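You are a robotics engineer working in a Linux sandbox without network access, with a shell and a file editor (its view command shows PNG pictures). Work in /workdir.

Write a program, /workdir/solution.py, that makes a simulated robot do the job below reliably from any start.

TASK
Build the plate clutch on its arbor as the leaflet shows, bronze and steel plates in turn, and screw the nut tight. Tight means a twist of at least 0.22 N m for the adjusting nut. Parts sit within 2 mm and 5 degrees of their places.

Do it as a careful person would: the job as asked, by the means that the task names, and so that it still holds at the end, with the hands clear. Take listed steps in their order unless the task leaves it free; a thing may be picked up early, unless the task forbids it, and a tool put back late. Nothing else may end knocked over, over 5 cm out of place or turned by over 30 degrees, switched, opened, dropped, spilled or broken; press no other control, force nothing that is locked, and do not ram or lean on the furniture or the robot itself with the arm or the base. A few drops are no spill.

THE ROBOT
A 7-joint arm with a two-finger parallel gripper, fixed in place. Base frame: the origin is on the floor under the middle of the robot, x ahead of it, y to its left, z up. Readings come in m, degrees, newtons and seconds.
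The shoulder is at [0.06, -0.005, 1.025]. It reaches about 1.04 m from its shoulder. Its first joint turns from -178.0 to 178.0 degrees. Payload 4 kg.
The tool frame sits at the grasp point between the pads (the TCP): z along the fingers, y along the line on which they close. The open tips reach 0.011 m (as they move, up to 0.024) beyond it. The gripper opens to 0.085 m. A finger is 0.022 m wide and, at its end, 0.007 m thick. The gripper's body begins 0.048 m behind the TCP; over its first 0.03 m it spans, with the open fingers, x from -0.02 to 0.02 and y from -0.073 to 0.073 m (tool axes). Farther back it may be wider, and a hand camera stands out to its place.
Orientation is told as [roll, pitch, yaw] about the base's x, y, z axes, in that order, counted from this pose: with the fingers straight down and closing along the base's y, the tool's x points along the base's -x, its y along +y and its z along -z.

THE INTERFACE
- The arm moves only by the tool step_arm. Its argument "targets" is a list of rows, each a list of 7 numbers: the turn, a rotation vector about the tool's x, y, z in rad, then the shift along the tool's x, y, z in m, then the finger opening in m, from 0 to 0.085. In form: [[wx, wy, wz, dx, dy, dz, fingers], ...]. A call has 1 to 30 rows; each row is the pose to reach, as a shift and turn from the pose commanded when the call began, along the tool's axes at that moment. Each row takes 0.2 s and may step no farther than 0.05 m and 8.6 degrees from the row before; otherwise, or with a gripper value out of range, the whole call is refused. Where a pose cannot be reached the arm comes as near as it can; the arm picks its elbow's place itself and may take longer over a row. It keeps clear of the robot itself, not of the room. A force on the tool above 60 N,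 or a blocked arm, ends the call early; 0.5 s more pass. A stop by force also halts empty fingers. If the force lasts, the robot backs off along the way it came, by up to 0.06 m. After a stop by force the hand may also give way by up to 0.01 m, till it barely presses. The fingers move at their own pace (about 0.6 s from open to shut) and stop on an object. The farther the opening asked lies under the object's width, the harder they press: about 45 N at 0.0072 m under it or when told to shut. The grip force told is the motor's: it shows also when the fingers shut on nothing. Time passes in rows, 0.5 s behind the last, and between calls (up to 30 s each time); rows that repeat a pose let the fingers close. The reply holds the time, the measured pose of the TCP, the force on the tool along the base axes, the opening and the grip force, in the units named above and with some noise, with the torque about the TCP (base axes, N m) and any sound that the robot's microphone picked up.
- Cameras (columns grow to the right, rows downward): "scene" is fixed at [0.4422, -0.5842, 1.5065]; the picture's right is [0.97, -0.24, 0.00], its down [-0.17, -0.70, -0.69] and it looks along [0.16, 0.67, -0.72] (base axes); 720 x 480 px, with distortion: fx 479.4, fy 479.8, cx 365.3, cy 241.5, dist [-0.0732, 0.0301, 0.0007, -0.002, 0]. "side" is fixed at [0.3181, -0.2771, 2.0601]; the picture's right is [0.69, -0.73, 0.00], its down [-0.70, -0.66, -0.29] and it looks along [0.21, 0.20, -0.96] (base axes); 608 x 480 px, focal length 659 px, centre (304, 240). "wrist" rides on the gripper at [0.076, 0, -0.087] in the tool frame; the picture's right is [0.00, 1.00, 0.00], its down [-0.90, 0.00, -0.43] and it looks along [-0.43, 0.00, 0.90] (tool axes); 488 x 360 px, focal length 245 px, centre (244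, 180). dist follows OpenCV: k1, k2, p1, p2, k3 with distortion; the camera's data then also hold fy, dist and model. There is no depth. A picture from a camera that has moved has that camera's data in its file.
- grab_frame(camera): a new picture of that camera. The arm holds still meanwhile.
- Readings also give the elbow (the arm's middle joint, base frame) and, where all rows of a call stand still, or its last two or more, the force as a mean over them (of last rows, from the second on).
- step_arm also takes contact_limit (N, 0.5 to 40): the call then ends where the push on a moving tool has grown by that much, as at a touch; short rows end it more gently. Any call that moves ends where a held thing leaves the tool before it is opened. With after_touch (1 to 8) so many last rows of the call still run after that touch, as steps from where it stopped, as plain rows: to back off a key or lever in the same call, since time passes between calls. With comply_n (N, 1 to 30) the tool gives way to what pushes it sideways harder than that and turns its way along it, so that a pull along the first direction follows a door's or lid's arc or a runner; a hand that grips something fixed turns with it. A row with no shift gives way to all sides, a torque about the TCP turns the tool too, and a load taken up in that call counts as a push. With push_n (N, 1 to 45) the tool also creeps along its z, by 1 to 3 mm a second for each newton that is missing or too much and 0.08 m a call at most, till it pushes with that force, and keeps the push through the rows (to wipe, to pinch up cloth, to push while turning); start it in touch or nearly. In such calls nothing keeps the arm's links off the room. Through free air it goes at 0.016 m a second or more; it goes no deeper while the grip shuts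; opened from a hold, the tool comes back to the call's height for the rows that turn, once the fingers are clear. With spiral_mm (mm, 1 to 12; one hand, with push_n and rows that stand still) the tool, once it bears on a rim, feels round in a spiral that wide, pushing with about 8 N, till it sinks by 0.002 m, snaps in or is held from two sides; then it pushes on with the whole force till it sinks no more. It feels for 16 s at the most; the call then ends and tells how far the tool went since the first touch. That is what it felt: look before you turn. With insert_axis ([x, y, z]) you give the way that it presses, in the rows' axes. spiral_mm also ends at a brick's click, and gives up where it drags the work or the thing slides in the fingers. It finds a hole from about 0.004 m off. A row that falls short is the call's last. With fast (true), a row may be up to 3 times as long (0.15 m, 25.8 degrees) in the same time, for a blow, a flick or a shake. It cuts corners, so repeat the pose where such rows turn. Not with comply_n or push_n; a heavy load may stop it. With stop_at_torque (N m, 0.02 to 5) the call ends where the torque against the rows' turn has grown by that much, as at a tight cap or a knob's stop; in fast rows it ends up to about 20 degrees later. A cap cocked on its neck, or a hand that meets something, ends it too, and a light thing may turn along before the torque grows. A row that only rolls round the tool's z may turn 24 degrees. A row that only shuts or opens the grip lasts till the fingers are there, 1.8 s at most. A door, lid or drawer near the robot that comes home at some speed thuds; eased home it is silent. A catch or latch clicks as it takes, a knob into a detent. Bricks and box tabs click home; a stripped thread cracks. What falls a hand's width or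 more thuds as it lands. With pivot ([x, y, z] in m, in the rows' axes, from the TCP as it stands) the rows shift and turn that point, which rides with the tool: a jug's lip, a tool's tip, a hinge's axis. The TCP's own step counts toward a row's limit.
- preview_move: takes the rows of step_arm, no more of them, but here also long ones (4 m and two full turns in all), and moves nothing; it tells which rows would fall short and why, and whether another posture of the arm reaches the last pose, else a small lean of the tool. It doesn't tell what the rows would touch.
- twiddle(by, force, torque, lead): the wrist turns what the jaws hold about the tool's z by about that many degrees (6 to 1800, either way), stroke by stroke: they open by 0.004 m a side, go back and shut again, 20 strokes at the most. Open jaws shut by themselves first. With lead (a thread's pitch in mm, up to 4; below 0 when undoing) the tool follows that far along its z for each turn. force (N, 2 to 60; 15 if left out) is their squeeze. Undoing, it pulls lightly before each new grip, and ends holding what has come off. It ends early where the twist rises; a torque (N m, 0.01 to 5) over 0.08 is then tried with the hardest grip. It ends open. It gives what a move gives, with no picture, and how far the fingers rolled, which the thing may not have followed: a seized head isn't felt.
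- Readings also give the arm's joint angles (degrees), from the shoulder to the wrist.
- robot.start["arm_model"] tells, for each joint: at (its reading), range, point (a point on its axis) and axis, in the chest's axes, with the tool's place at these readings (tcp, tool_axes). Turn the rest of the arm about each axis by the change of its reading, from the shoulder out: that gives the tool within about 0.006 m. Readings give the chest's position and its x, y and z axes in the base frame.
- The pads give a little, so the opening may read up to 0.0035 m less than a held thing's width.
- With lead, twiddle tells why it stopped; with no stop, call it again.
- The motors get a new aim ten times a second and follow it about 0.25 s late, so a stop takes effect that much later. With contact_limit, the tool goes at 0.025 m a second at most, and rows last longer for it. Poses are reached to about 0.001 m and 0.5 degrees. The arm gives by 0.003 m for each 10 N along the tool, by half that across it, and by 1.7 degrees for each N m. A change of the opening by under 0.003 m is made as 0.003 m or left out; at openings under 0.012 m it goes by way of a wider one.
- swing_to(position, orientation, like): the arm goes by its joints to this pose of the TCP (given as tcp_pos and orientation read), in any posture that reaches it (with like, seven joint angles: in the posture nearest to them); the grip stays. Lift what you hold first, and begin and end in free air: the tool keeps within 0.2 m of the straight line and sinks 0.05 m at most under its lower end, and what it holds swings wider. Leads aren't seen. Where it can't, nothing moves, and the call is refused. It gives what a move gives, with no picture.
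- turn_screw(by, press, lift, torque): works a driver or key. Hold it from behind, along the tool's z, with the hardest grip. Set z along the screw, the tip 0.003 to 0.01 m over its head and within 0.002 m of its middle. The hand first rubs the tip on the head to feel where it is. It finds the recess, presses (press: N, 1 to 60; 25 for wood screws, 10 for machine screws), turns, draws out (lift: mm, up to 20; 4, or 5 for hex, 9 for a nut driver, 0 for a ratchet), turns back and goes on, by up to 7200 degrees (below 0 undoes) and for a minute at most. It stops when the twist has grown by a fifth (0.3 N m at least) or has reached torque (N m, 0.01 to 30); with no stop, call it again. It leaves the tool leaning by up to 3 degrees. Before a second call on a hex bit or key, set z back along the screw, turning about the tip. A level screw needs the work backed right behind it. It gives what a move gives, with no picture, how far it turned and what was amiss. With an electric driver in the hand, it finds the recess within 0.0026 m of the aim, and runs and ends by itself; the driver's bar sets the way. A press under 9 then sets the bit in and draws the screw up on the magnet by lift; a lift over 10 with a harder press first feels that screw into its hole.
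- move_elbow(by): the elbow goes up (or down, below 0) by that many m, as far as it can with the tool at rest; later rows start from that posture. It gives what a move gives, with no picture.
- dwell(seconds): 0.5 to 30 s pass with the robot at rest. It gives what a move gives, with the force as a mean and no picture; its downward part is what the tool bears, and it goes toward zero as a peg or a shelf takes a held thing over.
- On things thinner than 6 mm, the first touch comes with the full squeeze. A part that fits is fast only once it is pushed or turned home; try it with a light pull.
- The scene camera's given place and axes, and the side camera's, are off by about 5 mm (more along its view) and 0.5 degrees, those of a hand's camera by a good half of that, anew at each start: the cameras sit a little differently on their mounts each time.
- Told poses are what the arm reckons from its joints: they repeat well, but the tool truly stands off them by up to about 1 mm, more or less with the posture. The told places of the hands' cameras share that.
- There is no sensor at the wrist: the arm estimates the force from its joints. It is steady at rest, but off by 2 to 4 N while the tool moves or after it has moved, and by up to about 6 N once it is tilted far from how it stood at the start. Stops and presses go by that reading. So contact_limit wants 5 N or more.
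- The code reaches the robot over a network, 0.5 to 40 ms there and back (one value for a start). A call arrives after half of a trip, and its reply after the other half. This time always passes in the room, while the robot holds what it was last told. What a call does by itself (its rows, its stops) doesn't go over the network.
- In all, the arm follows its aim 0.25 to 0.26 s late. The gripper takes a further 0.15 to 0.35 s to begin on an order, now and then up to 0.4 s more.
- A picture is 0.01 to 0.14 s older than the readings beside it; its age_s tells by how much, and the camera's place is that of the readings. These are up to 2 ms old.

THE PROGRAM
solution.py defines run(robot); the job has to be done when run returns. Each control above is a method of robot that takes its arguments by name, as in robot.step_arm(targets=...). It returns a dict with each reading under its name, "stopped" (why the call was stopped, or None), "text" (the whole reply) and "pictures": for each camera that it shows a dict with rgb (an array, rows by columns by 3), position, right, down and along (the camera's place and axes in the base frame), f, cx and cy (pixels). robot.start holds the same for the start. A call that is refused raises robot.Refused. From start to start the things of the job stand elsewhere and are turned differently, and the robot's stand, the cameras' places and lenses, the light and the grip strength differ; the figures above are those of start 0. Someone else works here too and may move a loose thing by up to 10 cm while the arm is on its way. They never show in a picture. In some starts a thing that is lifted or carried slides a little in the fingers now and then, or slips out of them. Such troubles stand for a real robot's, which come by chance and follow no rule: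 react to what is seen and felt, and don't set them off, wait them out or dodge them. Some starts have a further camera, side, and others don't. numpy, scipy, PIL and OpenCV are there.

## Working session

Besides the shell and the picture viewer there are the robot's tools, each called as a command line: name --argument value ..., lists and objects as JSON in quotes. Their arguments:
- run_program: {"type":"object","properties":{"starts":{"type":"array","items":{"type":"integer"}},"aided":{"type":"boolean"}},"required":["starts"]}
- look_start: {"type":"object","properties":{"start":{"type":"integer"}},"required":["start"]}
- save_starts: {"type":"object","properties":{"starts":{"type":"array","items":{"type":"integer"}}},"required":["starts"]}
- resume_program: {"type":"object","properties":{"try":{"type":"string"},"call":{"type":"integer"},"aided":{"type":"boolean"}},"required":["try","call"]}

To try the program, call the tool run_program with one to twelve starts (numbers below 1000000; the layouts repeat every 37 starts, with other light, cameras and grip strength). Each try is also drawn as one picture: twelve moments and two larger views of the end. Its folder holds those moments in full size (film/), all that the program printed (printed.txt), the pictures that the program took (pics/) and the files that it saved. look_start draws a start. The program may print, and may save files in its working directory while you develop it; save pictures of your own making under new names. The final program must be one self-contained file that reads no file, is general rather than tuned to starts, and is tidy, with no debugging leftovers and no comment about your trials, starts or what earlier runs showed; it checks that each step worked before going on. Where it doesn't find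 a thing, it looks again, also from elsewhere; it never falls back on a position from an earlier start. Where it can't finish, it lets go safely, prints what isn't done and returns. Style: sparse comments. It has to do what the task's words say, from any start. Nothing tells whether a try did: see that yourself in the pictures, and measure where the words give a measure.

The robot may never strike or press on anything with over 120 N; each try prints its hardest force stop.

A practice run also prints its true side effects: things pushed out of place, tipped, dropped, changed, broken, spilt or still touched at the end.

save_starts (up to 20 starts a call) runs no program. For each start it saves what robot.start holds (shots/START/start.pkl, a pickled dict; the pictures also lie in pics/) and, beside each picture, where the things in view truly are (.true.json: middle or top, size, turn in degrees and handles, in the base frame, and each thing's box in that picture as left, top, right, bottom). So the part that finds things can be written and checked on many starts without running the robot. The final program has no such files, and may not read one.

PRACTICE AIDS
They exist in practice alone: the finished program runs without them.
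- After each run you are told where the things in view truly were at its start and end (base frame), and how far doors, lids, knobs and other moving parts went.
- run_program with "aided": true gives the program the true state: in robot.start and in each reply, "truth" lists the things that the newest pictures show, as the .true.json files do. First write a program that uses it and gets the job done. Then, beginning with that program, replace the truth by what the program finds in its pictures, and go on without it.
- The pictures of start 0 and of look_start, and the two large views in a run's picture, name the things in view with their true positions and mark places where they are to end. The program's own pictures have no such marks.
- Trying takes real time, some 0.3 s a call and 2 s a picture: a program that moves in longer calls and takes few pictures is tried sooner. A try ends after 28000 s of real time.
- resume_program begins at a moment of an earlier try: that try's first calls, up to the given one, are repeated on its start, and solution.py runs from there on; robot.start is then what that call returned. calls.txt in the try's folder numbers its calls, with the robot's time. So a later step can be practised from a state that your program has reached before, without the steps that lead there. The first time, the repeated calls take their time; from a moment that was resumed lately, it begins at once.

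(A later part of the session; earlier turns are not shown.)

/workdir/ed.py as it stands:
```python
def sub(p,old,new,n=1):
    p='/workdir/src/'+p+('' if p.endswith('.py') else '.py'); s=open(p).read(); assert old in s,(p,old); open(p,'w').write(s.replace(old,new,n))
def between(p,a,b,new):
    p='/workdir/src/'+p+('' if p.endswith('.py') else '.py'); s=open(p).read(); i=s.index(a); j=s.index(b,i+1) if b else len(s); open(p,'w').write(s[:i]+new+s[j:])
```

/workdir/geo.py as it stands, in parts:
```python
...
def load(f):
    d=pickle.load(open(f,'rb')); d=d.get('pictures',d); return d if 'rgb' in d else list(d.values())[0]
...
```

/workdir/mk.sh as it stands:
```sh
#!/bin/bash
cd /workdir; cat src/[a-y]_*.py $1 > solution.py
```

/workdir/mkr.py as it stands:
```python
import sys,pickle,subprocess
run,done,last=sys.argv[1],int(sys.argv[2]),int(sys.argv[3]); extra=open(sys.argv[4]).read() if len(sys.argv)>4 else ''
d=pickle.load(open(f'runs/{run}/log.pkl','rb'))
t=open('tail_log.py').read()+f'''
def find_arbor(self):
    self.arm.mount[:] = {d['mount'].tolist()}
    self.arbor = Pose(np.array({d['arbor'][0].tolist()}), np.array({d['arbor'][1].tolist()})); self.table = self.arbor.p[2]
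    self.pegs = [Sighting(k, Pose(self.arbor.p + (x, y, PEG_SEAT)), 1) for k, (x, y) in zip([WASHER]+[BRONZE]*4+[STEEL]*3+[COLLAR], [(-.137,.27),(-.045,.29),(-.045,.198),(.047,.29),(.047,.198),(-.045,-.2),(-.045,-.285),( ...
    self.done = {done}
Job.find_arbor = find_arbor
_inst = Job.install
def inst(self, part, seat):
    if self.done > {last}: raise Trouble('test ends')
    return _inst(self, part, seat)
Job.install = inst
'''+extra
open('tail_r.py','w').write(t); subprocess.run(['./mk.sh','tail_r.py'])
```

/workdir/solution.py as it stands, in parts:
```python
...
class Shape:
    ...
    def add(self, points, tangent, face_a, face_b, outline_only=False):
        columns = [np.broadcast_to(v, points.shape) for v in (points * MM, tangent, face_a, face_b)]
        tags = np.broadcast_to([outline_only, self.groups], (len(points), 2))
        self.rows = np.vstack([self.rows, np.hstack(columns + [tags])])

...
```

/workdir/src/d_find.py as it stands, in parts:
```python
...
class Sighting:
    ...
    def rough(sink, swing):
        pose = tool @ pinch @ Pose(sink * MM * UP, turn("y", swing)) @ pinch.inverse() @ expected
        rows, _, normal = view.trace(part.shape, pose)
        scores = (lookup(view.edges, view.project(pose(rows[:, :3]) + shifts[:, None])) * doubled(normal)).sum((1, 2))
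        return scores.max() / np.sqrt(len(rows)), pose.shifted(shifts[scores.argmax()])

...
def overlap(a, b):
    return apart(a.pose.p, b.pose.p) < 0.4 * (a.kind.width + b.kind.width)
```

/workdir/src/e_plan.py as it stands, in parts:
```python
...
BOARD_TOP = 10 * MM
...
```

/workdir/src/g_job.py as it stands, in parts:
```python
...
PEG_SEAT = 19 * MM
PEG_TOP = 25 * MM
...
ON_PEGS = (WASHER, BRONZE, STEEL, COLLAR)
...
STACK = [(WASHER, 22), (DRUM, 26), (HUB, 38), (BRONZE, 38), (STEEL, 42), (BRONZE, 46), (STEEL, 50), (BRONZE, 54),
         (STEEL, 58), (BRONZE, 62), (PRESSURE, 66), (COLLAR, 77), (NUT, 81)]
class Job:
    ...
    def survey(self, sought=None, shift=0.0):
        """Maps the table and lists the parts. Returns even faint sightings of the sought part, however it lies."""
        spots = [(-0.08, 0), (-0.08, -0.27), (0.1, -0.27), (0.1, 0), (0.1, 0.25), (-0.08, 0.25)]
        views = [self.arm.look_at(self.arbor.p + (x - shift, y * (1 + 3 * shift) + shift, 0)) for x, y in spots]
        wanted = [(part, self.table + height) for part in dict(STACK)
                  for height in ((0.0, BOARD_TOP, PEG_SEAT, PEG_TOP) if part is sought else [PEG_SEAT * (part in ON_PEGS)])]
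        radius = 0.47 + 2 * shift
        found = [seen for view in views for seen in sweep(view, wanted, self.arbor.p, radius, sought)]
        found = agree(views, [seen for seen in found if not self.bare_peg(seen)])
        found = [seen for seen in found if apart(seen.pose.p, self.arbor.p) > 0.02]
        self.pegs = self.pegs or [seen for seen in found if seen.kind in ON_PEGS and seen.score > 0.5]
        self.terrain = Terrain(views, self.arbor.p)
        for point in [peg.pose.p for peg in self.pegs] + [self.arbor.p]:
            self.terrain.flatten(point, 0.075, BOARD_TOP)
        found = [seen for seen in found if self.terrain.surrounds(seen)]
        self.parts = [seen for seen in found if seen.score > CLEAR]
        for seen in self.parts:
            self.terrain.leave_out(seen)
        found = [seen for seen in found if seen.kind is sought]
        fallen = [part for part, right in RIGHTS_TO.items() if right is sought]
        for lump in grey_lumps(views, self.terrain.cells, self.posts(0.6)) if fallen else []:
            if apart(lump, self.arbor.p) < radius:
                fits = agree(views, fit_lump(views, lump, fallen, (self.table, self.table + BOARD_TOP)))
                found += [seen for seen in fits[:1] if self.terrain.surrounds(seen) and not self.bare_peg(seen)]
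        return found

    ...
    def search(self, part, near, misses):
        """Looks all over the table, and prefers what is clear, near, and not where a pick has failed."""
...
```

resume_program --try "051_start76" --call 752 --aided true

```text
start 76: the program ran to its end; ended at 1139 s after 112 calls; force stops 0; side effects: none; picture: runs/052_start76/film.png
truly, at the start (base frame, m): clutch washer middle [0.488, 0.23, 0.761], turned -90.0 degrees; clutch drum middle [0.517, -0.028, 0.762], turned -18.0 degrees; clutch hub middle [0.702, -0.087, 0.756], turned -33.0 degrees; bronze clutch plate middle [0.58, 0.25, 0.761], turned -90.0 degrees; steel clutch plate middle [0.58, -0.24, 0.761], turned -73.0 degrees; bronze clutch plate middle [0.58, 0.158, 0.761], turned -68.0 degrees; steel clutch plate middle [0.58, -0.325, 0.761], turned -39.0 degrees; bronze clutch plate middle [0.672, 0.25, 0.761], turned -46.0 degrees; steel clutch plate middle [0.67, -0.24, 0.761], turned -5.0 degrees; bronze clutch plate middle [0.672, 0.158, 0.761], turned -24.0 degrees; pressure plate middle [0.557, -0.377, 0.745], turned 161.0 degrees; thrust collar middle [0.67, -0.325, 0.761], turned -90.0 degrees; adjusting nut middle [0.502, -0.143, 0.747], turned 128.0 degrees
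truly, at the end (base frame, m): clutch washer middle [0.625, -0.04, 0.764], turned -90.0 degrees; clutch drum middle [0.625, -0.04, 0.788], turned -90.0 degrees; clutch hub middle [0.625, -0.04, 0.794], turned 150.0 degrees; bronze clutch plate middle [0.624, -0.04, 0.804], turned 0.0 degrees; steel clutch plate middle [0.625, -0.04, 0.8], turned 150.0 degrees; bronze clutch plate middle [0.625, -0.04, 0.796], turned -179.0 degrees; steel clutch plate middle [0.625, -0.04, 0.792], turned -30.0 degrees; bronze clutch plate middle [0.625, -0.04, 0.788], turned -90.0 degrees; steel clutch plate middle [0.625, -0.04, 0.784], turned -30.0 degrees; bronze clutch plate middle [0.625, -0.04, 0.78], turned 0.0 degrees; pressure plate middle [0.625, -0.04, 0.811], turned -29.0 degrees; thrust collar middle [0.626, -0.04, 0.819], turned -147.0 degrees; adjusting nut middle [0.502, -0.143, 0.747], turned 128.0 degrees; clutch leaflet middle [0.926, -0.005, 0.873], turned -100.0 degrees
thrust collar: it slipped out of the fingers
Stopped: test ends. Not done: adjusting nut.
```

```bash
cd /workdir && cut -c1-200 runs/052_start76/log.txt; python3 mkr.py 051_start78 0 1
```

```text
  UNFOLD t984 p[539.6, 0.3, 1050.6] h-0 l0 F[1.0, 0.7, -0.4] o84.7 [0.1, 23.6, 0.2, 75.6, 0.0, 80.6, 0.1]
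survey 6 0.7391999956519075 [624.3, -40.4, 739.2] -0.1 [('adj', 0.86)]
INSTALL thrust collar
survey 12 0.7391999956519075 [624.3, -40.4, 739.2] -0.1 [('adj', 0.87), ('thr', 0.71)]
  EXAMINE #13 thrust collar (np.float64(0.78), [666.4, -321.0, 760.7], 'err [-0.4, 0.0, -0.8] yaw 0.0 tilt 40.8/41')
thrust collar #14 score 0.72 grip 35.1 t1043 p[664.3, -320.8, 782.8] h-60 l5 F[0.3, 1.6, 2.6] o38.1 J [-23, 65, 21, 49, -25, 68, -19]
    stop: stopped in row 27: the force on the tool changed by as much as was ask t1057 p[548.6, 60.6, 765.1] h0 l25 F[-0.8, 0.1, 3.1] o38.1
    down thrust collar t1057 p[548.6, 60.6, 765.1] h0 l25 F[-0.8, 0.1, 3.1] o38.1
  ASIDE [540.3, 61.6, 739.2]
  TRUE_DRUM #15 [-90.0] t1061 p[624.6, -41.2, 865.0] h0 l0 F[1.0, 0.6, 1.4] o84.7
thrust collar #16 score 0.71 grip 34.9 t1072 p[539.2, 61.3, 762.5] h2 l0 F[1.4, 1.9, 6.8] o38.1 J [12, 45, 7, 99, -9, 37, 2]
    stop: stopped in row 4: the held thing left the tool; the commanded pose is  t1076 p[602.9, -14.5, 862.5] h0 l0 F[0.8, 0.3, 2.9] o0.0
  EXAMINE #19 thrust collar None
  inspect #19 None
  TRUE_DRUM #20 [-90.0] t1086 p[624.3, -40.6, 865.0] h-0 l0 F[0.5, 2.5, 3.3] o85.1
survey 27 0.7391999956519075 [624.3, -40.4, 739.2] -0.1 [('adj', 0.87), ('thr', 0.76)]
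  EXAMINE #28 thrust collar (np.float64(0.68), [539.4, -7.6, 739.2], 'err [-0.6, 0.4, -0.8] yaw 0.0 tilt 0.0/0')
thrust collar #29 score 0.72 grip 34.6 t1124 p[539.3, -8.2, 762.7] h15 l0 F[-0.9, 2.4, 4.0] o38.1 J [4, 44, 8, 100, -10, 36, 25]
  grip #30 score 0.74  moved [0.3, 0.3, 0.0] [0.0, 0.0, -0.0] err [-0.6, 0.0, -1.1] yaw 0.0 tilt 0.1/0
    sink False [-0.3, -0.0, -0.0] [-0.1, 0.1, 0.0]
  lower True h 76.9 seat 77 t1134 p[624.9, -39.6, 839.6] h0 l0 F[0.4, 1.6, 6.2] o38.1
  inspect #31 (0.64, [0.6, 0.4, 0.0], -0.1, 'err [-1.1, -0.0, -0.8] yaw 0.0 tilt 0.0/0')
INSTALL adjusting nut
```

resume_program --try "051_start78" --call 53 --aided true

```text
start 78: the program ran to its end; ended at 232 s after 108 calls; force stops 0; side effects: none; picture: runs/053_start78/film.png
truly, at the start (base frame, m): clutch washer middle [0.538, 0.28, 0.761], turned -90.0 degrees; clutch drum middle [0.555, 0.118, 0.762], turned -72.0 degrees; clutch hub middle [0.805, 0.179, 0.756], turned 61.0 degrees; bronze clutch plate middle [0.63, 0.3, 0.761], turned -90.0 degrees; steel clutch plate middle [0.63, -0.19, 0.761], turned -73.0 degrees; bronze clutch plate middle [0.63, 0.208, 0.761], turned -68.0 degrees; steel clutch plate middle [0.63, -0.275, 0.761], turned -39.0 degrees; bronze clutch plate middle [0.722, 0.3, 0.761], turned -46.0 degrees; steel clutch plate middle [0.72, -0.19, 0.761], turned -5.0 degrees; bronze clutch plate middle [0.722, 0.208, 0.761], turned -24.0 degrees; pressure plate middle [0.524, -0.238, 0.745], turned 31.0 degrees; thrust collar middle [0.72, -0.275, 0.761], turned -90.0 degrees; adjusting nut middle [0.759, -0.102, 0.747], turned -54.0 degrees
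truly, at the end (base frame, m): clutch washer middle [0.675, 0.01, 0.764], turned -179.0 degrees; clutch drum middle [0.675, 0.01, 0.788], turned -90.0 degrees; clutch hub middle [0.805, 0.179, 0.756], turned 61.0 degrees; bronze clutch plate middle [0.63, 0.3, 0.761], turned -90.0 degrees; steel clutch plate middle [0.63, -0.19, 0.761], turned -73.0 degrees; bronze clutch plate middle [0.63, 0.208, 0.761], turned -68.0 degrees; steel clutch plate middle [0.63, -0.275, 0.761], turned -39.0 degrees; bronze clutch plate middle [0.722, 0.3, 0.761], turned -46.0 degrees; steel clutch plate middle [0.72, -0.19, 0.761], turned -5.0 degrees; bronze clutch plate middle [0.722, 0.208, 0.761], turned -24.0 degrees; pressure plate middle [0.524, -0.238, 0.745], turned 31.0 degrees; thrust collar middle [0.72, -0.275, 0.761], turned -90.0 degrees; adjusting nut middle [0.759, -0.102, 0.747], turned -54.0 degrees; clutch leaflet middle [0.953, 0.126, 0.873], turned -91.0 degrees
Stopped: test ends. Not done: hub, bronze plate, steel plate, bronze plate, steel plate, bronze plate, steel plate, bronze plate, pressure plate, thrust collar, adjusting nut.
```

```bash
cd /workdir && cut -c1-200 runs/053_start78/log.txt
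```

```text
  UNFOLD t75 p[540.1, -0.5, 1049.5] h0 l0 F[1.2, -1.5, -0.6] o85.1 [-0.5, 23.9, -0.1, 75.4, -0.3, 80.8, 0.6]
survey 6 0.7396000157283684 [674.6, 9.8, 739.6] 0.3 [('ste', 0.89), ('ste', 0.86), ('ste', 0.84), ('thr', 0.8), ('bro', 0.78), ('bro', 0.77), ('adj', 0.75), ('bro', 0.72), ('pre', 0.72), ('bro', 0.71)
INSTALL washer
survey 12 0.7396000157283684 [674.6, 9.8, 739.6] 0.3 [('ste', 0.87), ('ste', 0.85), ('ste', 0.82), ('thr', 0.79), ('bro', 0.78), ('bro', 0.78), ('adj', 0.76), ('bro', 0.73), ('pre', 0.72), ('bro', 0.7
  EXAMINE #13 washer (np.float64(0.55), [581.6, 139.5, 755.0], 'err [-0.7, -0.4, -0.9] yaw 0.0 tilt 57.7/57')
washer #14 score 0.56 grip 32.6 t131 p[590.4, 130.5, 773.6] h21 l35 F[-1.1, -0.9, 1.4] o38.1 J [-18, 55, -21, 92, -29, 39, 50]
    stop: stopped in row 27: the force on the tool changed by as much as was ask t144 p[560.5, -24.7, 763.6] h-45 l48 F[-2.8, -0.6, -0.4] o38.1
    down washer t144 p[560.5, -24.7, 763.6] h-45 l48 F[-2.8, -0.6, -0.4] o38.1
  ASIDE [566.6, -32.2, 739.6]
  UNFOLD t164 p[539.9, 0.2, 1049.9] h0 l0 F[-0.3, 0.0, 0.4] o85.1 [0.0, 23.8, 0.5, 75.5, -0.5, 80.8, 0.7]
washer #15 score 0.95 grip 32.7 t177 p[567.3, -31.3, 762.8] h-9 l0 F[-1.2, 0.0, 3.1] o38.1 J [-2, 47, 2, 93, -3, 40, -3]
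  grip #16 score 0.83  moved [-0.4, -0.1, -0.0] [-0.0, -0.1, -0.0] err [-1.1, 0.3, -0.9] yaw 0.0 tilt 0.0/0
    sink False [0.4, 1.1, -0.6] [0.3, 0.1, 0.1]
  lower True h 22.1 seat 22 t193 p[675.3, 9.8, 784.9] h0 l0 F[-1.5, -0.5, 3.4] o38.1
  inspect #17 (0.74, [0.5, 0.1, 0.0], 0.3, 'err [0.1, -0.1, -0.4] yaw 0.0 tilt 0.0/0')
INSTALL drum
drum #18 score 0.65 grip 32.4 t210 p[553.9, 116.5, 760.5] h19 l0 F[-0.1, -0.5, -0.6] o57.9 J [11, 47, -3, 93, 4, 40, 2]
  grip #19 score 0.75  moved [-0.1, 0.0, 0.0] [0.0, 0.1, 0.0] err [-0.1, -0.5, -0.4] yaw 0.4 tilt 0.4/0
    sink False [0.1, -0.1, 0.3] [-0.2, -0.1, 0.0]
  lower True h 25.7 seat 26 t227 p[674.2, 9.6, 786.2] h1 l0 F[-1.9, -0.3, 1.5] o57.9
  inspect #20 (0.61, [-0.1, 0.0, 0.0], 0.4, 'err [-0.5, -0.2, 0.1] yaw 0.4 tilt 0.0/0')
INSTALL hub
```

```bash
cd /workdir && cat > t30.py <<'E'
import glob,re,collections
C=collections.defaultdict(lambda:[0,0]); slides=[]
for d in sorted(glob.glob('runs/0[3-5]*_start*')):
    n=int(d[5:8])
    if n not in (30,34,41,47,51): continue
    L=open(d+'/log.txt').read().split('\n'); ev=[]
    for i,l in enumerate(L):
        m=re.match(r'([a-z ]+) #\d+ score [\d.]+ grip ([\d.]+) t(\d+) p\[([-\d.]+), ([-\d.]+), ([\d.]+)\] h(-?\d+) l(\d+) .* o([\d.]+)',l)
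        if not m: continue
        name,z=m[1],float(m[6]); thin=name in('washer','bronze plate','steel plate','thrust collar')
        key=(name if not thin else 'thin', ('peg' if z>775.5 else 'low') if thin else '')
        C[key][0]+=1
        nx=L[i+1]
        if 'left the tool' in nx or 'slipped' in nx:
            C[key][1]+=1; t=re.search(r't(\d+) p\[([-\d.]+), ([-\d.]+), ([\d.]+)\]',nx)
            ev.append('%s z%.0f l%s dt%d up%.0f far%.0f'%(name[:6],z,m[8],int(t[1])-int(m[3]),float(t[4])-z,((float(t[2])-float(m[4]))**2+(float(t[3])-float(m[5]))**2)**.5))
        elif nx.startswith('  grip'):
            v=[float(x) for x in re.findall(r'-?\d+\.\d+',nx)]
            if max(map(abs,v[1:4]))>1.8 or max(map(abs,v[4:7]))>4: ev.append('slide %s %s'%(name[:6],v[1:7]))
    if ev: print(d[5:],m and '',ev)
for k,v in C.items(): print(k,v)
E
python3 t30.py
```

```text
030_start24 None ['slide bronze [-2.6, 0.2, -0.0, 0.1, -0.0, 3.5]']
030_start25 None ['slide steel  [4.4, -0.0, 0.0, 0.0, 0.1, -0.2]']
030_start29 None ['slide washer [2.6, -0.4, -0.0, -0.0, -0.1, -0.0]', 'slide steel  [-3.4, -0.5, -1.8, 0.0, -0.2, 0.3]', 'slide thrust [-2.7, -0.4, 0.0, 0.0, 0.0, 0.0]', 'adjust z866 l3 dt3 up0 far322']
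034_start31 None ['bronze z856 l0 dt3 up0 far205']
034_start32 None ['slide drum [1.1, -0.6, 5.8, 0.0, 1.9, -1.8]', 'slide hub [2.2, -0.9, 0.0, -0.0, -0.0, 0.6]']
034_start38 None ['slide drum [1.9, 0.4, 2.6, -0.1, 0.8, 2.1]', 'slide bronze [-3.1, 0.3, 0.1, -0.1, 0.2, -1.9]']
034_start39 None ['slide steel  [0.5, 0.0, -0.0, -0.1, -0.1, -4.9]']
034_start41 None ['slide thrust [-2.9, -0.4, 0.0, -0.0, 0.1, -0.0]', 'slide adjust [-2.1, -0.3, 8.3, -0.0, -0.5, 0.0]', 'slide adjust [-3.1, -0.1, 5.6, -0.0, 17.8, -0.0]', 'slide adjust [-6.0, -0.4, 7.6, 0.0, 16.1, 0.0]', 'slide adjust [-4.9, -0.0, 7.6, -0.0, 16.4, -0.0]', 'slide adjust [0.3, 0.4, 2.5, -0.0, -0.1, -0.0]']
041_start48 None ['slide steel  [0.7, 0.5, 0.1, -0.2, 5.0, 0.5]', 'thrust z780 l12 dt3 up78 far0']
041_start50 None ['slide steel  [6.6, 0.2, 0.1, 0.0, 0.2, -1.0]', 'slide steel  [3.1, 0.1, -0.0, -0.1, 0.0, -0.2]']
041_start53 None ['drum z760 l0 dt2 up100 far0', 'adjust z767 l0 dt4 up101 far196']
041_start56 None ['slide steel  [6.7, 0.0, 0.0, -0.0, 0.1, -0.7]']
047_start64 None ['steel  z762 l0 dt5 up100 far82']
047_start65 None ['hub z778 l0 dt2 up99 far0', 'slide bronze [2.0, 0.2, 0.1, 0.0, 0.1, -0.5]', 'thrust z775 l42 dt1 up12 far2']
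047_start66 None ['bronze z776 l15 dt2 up79 far0', 'thrust z775 l9 dt4 up87 far154', 'adjust z767 l3 dt2 up75 far1', 'adjust z767 l3 dt5 up100 far309']
047_start71 None ['slide bronze [-0.5, -0.8, 0.2, -0.1, 5.6, 0.7]']
047_start72 None ['slide bronze [1.9, 0.7, -0.0, 0.0, -0.1, -0.0]', 'bronze z772 l27 dt3 up90 far1', 'bronze z771 l39 dt1 up20 far0', 'bronze z771 l39 dt11 up22 far246', 'slide pressu [4.6, 0.9, 0.0, -0.0, 0.0, 0.0]', 'adjust z767 l0 dt1 up20 far0']
047_start74 None ['slide bronze [-0.5, -0.5, 2.3, -0.2, 0.1, 1.3]', 'steel  z778 l0 dt3 up80 far180', 'bronze z760 l0 dt3 up99 far0']
051_start68 None ['slide steel  [0.6, -1.0, 0.0, -0.0, 0.0, -4.6]', 'adjust z767 l0 dt2 up20 far1']
051_start73 None ['steel  z762 l0 dt2 up92 far1', 'slide steel  [-2.3, -0.5, 0.0, 0.0, 0.1, -0.3]', 'slide thrust [4.8, -0.4, -0.0, 0.0, -0.1, 0.0]']
051_start75 None ['hub z778 l0 dt2 up21 far0', 'thrust z763 l0 dt6 up100 far87', 'thrust z774 l18 dt4 up90 far7', 'adjust z766 l1 dt3 up69 far1', 'adjust z767 l0 dt2 up68 far1']
051_start76 None ['steel  z761 l0 dt3 up92 far0', 'thrust z779 l0 dt3 up38 far5']
051_start77 None ['bronze z767 l2 dt3 up90 far1', 'pressu z763 l0 dt3 up94 far1']
051_start79 None ['bronze z771 l12 dt1 up20 far1', 'slide bronze [-1.7, 0.9, 2.8, -1.1, 0.6, 3.1]', 'pressu z765 l12 dt3 up81 far1']
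051_start80 None ['hub z777 l0 dt1 up20 far0', 'bronze z759 l0 dt1 up22 far1', 'slide pressu [1.1, 0.1, 2.5, 0.0, 1.4, -1.7]']
('thin', 'peg') [439, 5]
('drum', '') [59, 1]
('hub', '') [70, 3]
('pressure plate', '') [63, 2]
('adjusting nut', '') [85, 8]
('thin', 'low') [129, 14]
('upturned nut', '') [5, 0]
('nut on edge', '') [2, 0]
('toppled hub', '') [2, 0]
```

```bash
cd /workdir && ./mk.sh && awk 'length>120{print FILENAME":"FNR": "length": "$0}' src/*.py; python3 -m pyflakes solution.py 2>&1 | head; python3 - <<'E'
import ast,re
s=open('/workdir/solution.py').read(); t=ast.parse(s)
names=set()
for n in ast.walk(t):
    if isinstance(n,(ast.FunctionDef,ast.ClassDef)): names.add(n.name)
for n in t.body:
    if isinstance(n,ast.Assign):
        for x in ast.walk(n.targets[0]):
            if isinstance(x,ast.Name): names.add(x.id)
print([n for n in names if len(re.findall(r'\b'+n+r'\b',s))<2])
E
grep -n "#" solution.py | cut -c1-150; wc -l solution.py
```

```text
src/b_shape.py:160: 121: COLLAR = kind("thrust collar", Shape().ring(circle(18.9), circle(5.9), 4, 0), "dark", (38, 11, 4, 4, 2, 90), (0, 15, 28))
src/b_shape.py:161: 121: NUT = kind("adjusting nut", Shape().ring(circle(16.7), circle(5.5), 15, 4), "metal", (34, 11, 15, 15, 8, 90), (0, 15, 0))
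src/d_find.py:99: 121:     others = sorted((rough(sink, swing) for sink in range(-6, 9, 2) for swing in range(-28, 29, 7)), key=lambda f: -f[0])
src/e_plan.py:62: 122:         greens = [cv2.morphologyEx(view.colours["green"] * view.clear, cv2.MORPH_OPEN, np.ones((3, 3))) for view in views]
src/e_plan.py:118: 123:     """The pads take the part by its sides, just off what it rests on. For a thin part their lowest corner brushes that."""
src/g_job.py:67: 124:                   for height in ((0.0, BOARD_TOP, PEG_SEAT, PEG_TOP) if part is sought else [PEG_SEAT * (part in ON_PEGS)])]
src/g_job.py:188: 128:         self.parts = [other for other in self.parts if not overlap(other, seen) or other.score > 0.6 and other.kind is not part]
python3.13: No module named pyflakes
['__call__', 'run', '__matmul__']
82:# ---------------------------------------------------------------- shapes (given in mm)
215:    width: float        # across the fingers
217:    face: float         # height of the ring-shaped top face
219:    grip_height: float  # where the pads take it
220:    entry: float        # height over the table at which it enters its closest fit on the arbor
221:    period: float       # degrees of symmetry; 0 when round
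222:    grip_step: float    # degrees between the ways in which it may be gripped
223:    most_lean: float    # of the hand that puts it on the arbor
252:# ---------------------------------------------------------------- the hand (tool frame)
278:# ---------------------------------------------------------------- pictures and edge fitting
413:# ---------------------------------------------------------------- finding parts
418:CLOSE_UP_OFFSET = np.array([0.3 * MM, 0.0, 0.0])  # edges seen at a slant between the fingers appear too near
632:# ---------------------------------------------------------------- room for the hand
639:RIGHTING_LEAN = 48  # of the hand that takes a part which is to get a quarter turn
827:# ---------------------------------------------------------------- the arm
974:# ---------------------------------------------------------------- the job
1101:    # ------------------------------------------------------------ handling
1226:    # ------------------------------------------------------------ assembling
1346:    # ------------------------------------------------------------ the nut
1467 solution.py
```

```bash
cd /workdir && python3 - <<'E'
import pickle,glob,numpy as np
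from scipy.spatial.transform import Rotation
rows=[]
for f in sorted(glob.glob('shots/*/start.pkl')):
    d=pickle.load(open(f,'rb')); w=d['pictures']['wrist']
    R=Rotation.from_euler('xyz',d['orientation'],degrees=True).as_matrix()@np.diag([-1.,1,-1])
    cam=R.T@(np.array(w['position'])-d['tcp_pos'])
    rows.append([*d['chest position'],*cam,w['f'],*w['rgb'].shape[:2],'dist' in w])
r=np.array(rows,float); print(len(r)); print(r.min(0).round(4)); print(r.max(0).round(4)); print(d['arm_model']); print(list(d))
E
```

```text
37
[-3.0000e-04 -3.0000e-04  1.0246e+00  7.5500e-02 -1.0000e-03 -8.7100e-02
  2.4520e+02  3.6000e+02  4.8800e+02  0.0000e+00]
[ 3.000e-04  1.000e-04  1.025e+00  7.710e-02  9.000e-04 -8.640e-02
  2.452e+02  3.600e+02  4.880e+02  0.000e+00]
{'at': [-26.76, 17.31, -57.82, 97.22, 15.24, 73.78, 145.77], 'range': [[-175.0, 175.0], [-126.0, 126.0], [-175.0, 175.0], [2.0, 145.0], [-175.0, 175.0], [-117.0, 117.0], [-175.0, 175.0]], 'point': [[0.06, 0.0, -0.1284], [0.0576, -0.0048, 0.0], [0.1106, -0.0387, 0.2009], [0.1634, -0.0615, 0.4033], [0.326, 0.0563, 0.3472], [0.4102, 0.1136, 0.3178], [0.4105, 0.1138, 0.1504]], 'axis': [[0.0, 0.0, 1.0], [0.4502, 0.8929, 0.0], [-0.2656, 0.1339, -0.9547], [-0.4818, 0.8393, 0.2518], [-0.7951, -0.5395, 0.2771], [-0.5617, 0.8273, -0.0009], [-0.0024, -0.0006, 1.0]], 'slides': [False, False, False, False, False, False, False], 'tcp': [0.4108, 0.1139, 0.0083], 'tool_axes': [[-1.0, 0.0009, -0.0024], [0.0009, 1.0, 0.0006], [0.0024, 0.0006, -1.0]]}
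['stopped', 'text', 'clock', 'tcp_pos', 'orientation', 'ft_force', 'moment', 'opening', 'gripper_force', 'joint angles', 'elbow', 'chest position', 'chest axes', 'pictures', 'arm_model']
```

```bash
cd /workdir && cat > e.py <<'E'
exec(open('ed.py').read())
sub('b_shape','''"dark", (38, 11, 4, 4, 2, 90), (0, 15, 28))''','''"dark",
              (38, 11, 4, 4, 2, 90), (0, 15, 28))''')
sub('b_shape','''"metal", (34, 11, 15, 15, 8, 90), (0, 15, 0))''','''"metal",
           (34, 11, 15, 15, 8, 90), (0, 15, 0))''')
sub('d_find','''    others = sorted((rough(sink, swing) for sink in range(-6, 9, 2) for swing in range(-28, 29, 7)), key=lambda f: -f[0])
''','''    others = [rough(sink, swing) for sink in range(-6, 9, 2) for swing in range(-28, 29, 7)]
    others.sort(key=lambda f: -f[0])
''')
sub('e_plan','''        greens = [cv2.morphologyEx(view.colours["green"] * view.clear, cv2.MORPH_OPEN, np.ones((3, 3))) for view in views]
''','''        greens = [cv2.morphologyEx(view.colours["green"] * view.clear, cv2.MORPH_OPEN, np.ones((3, 3)))
                  for view in views]
''')
sub('e_plan','''"""The pads take the part by its sides, just off what it rests on. For a thin part their lowest corner brushes that."""''','''"""The pads take the part by its sides, just off what it rests on; for a thin part they brush that."""''')
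sub('g_job','''        wanted = [(part, self.table + height) for part in dict(STACK)
                  for height in ((0.0, BOARD_TOP, PEG_SEAT, PEG_TOP) if part is sought else [PEG_SEAT * (part in ON_PEGS)])]
''','''        wanted = [(part, self.table + PEG_SEAT * (part in ON_PEGS)) for part in dict(STACK) if part is not sought]
        wanted += [(sought, self.table + height) for height in (0.0, BOARD_TOP, PEG_SEAT, PEG_TOP) if sought]
''')
sub('g_job','''        self.parts = [other for other in self.parts if not overlap(other, seen) or other.score > 0.6 and other.kind is not part]
''','''        self.parts = [other for other in self.parts
                      if not overlap(other, seen) or (other.score > 0.6 and other.kind is not part)]
''')
E
python3 e.py; ./mk.sh tail_log.py
```

```text
(no output)
```

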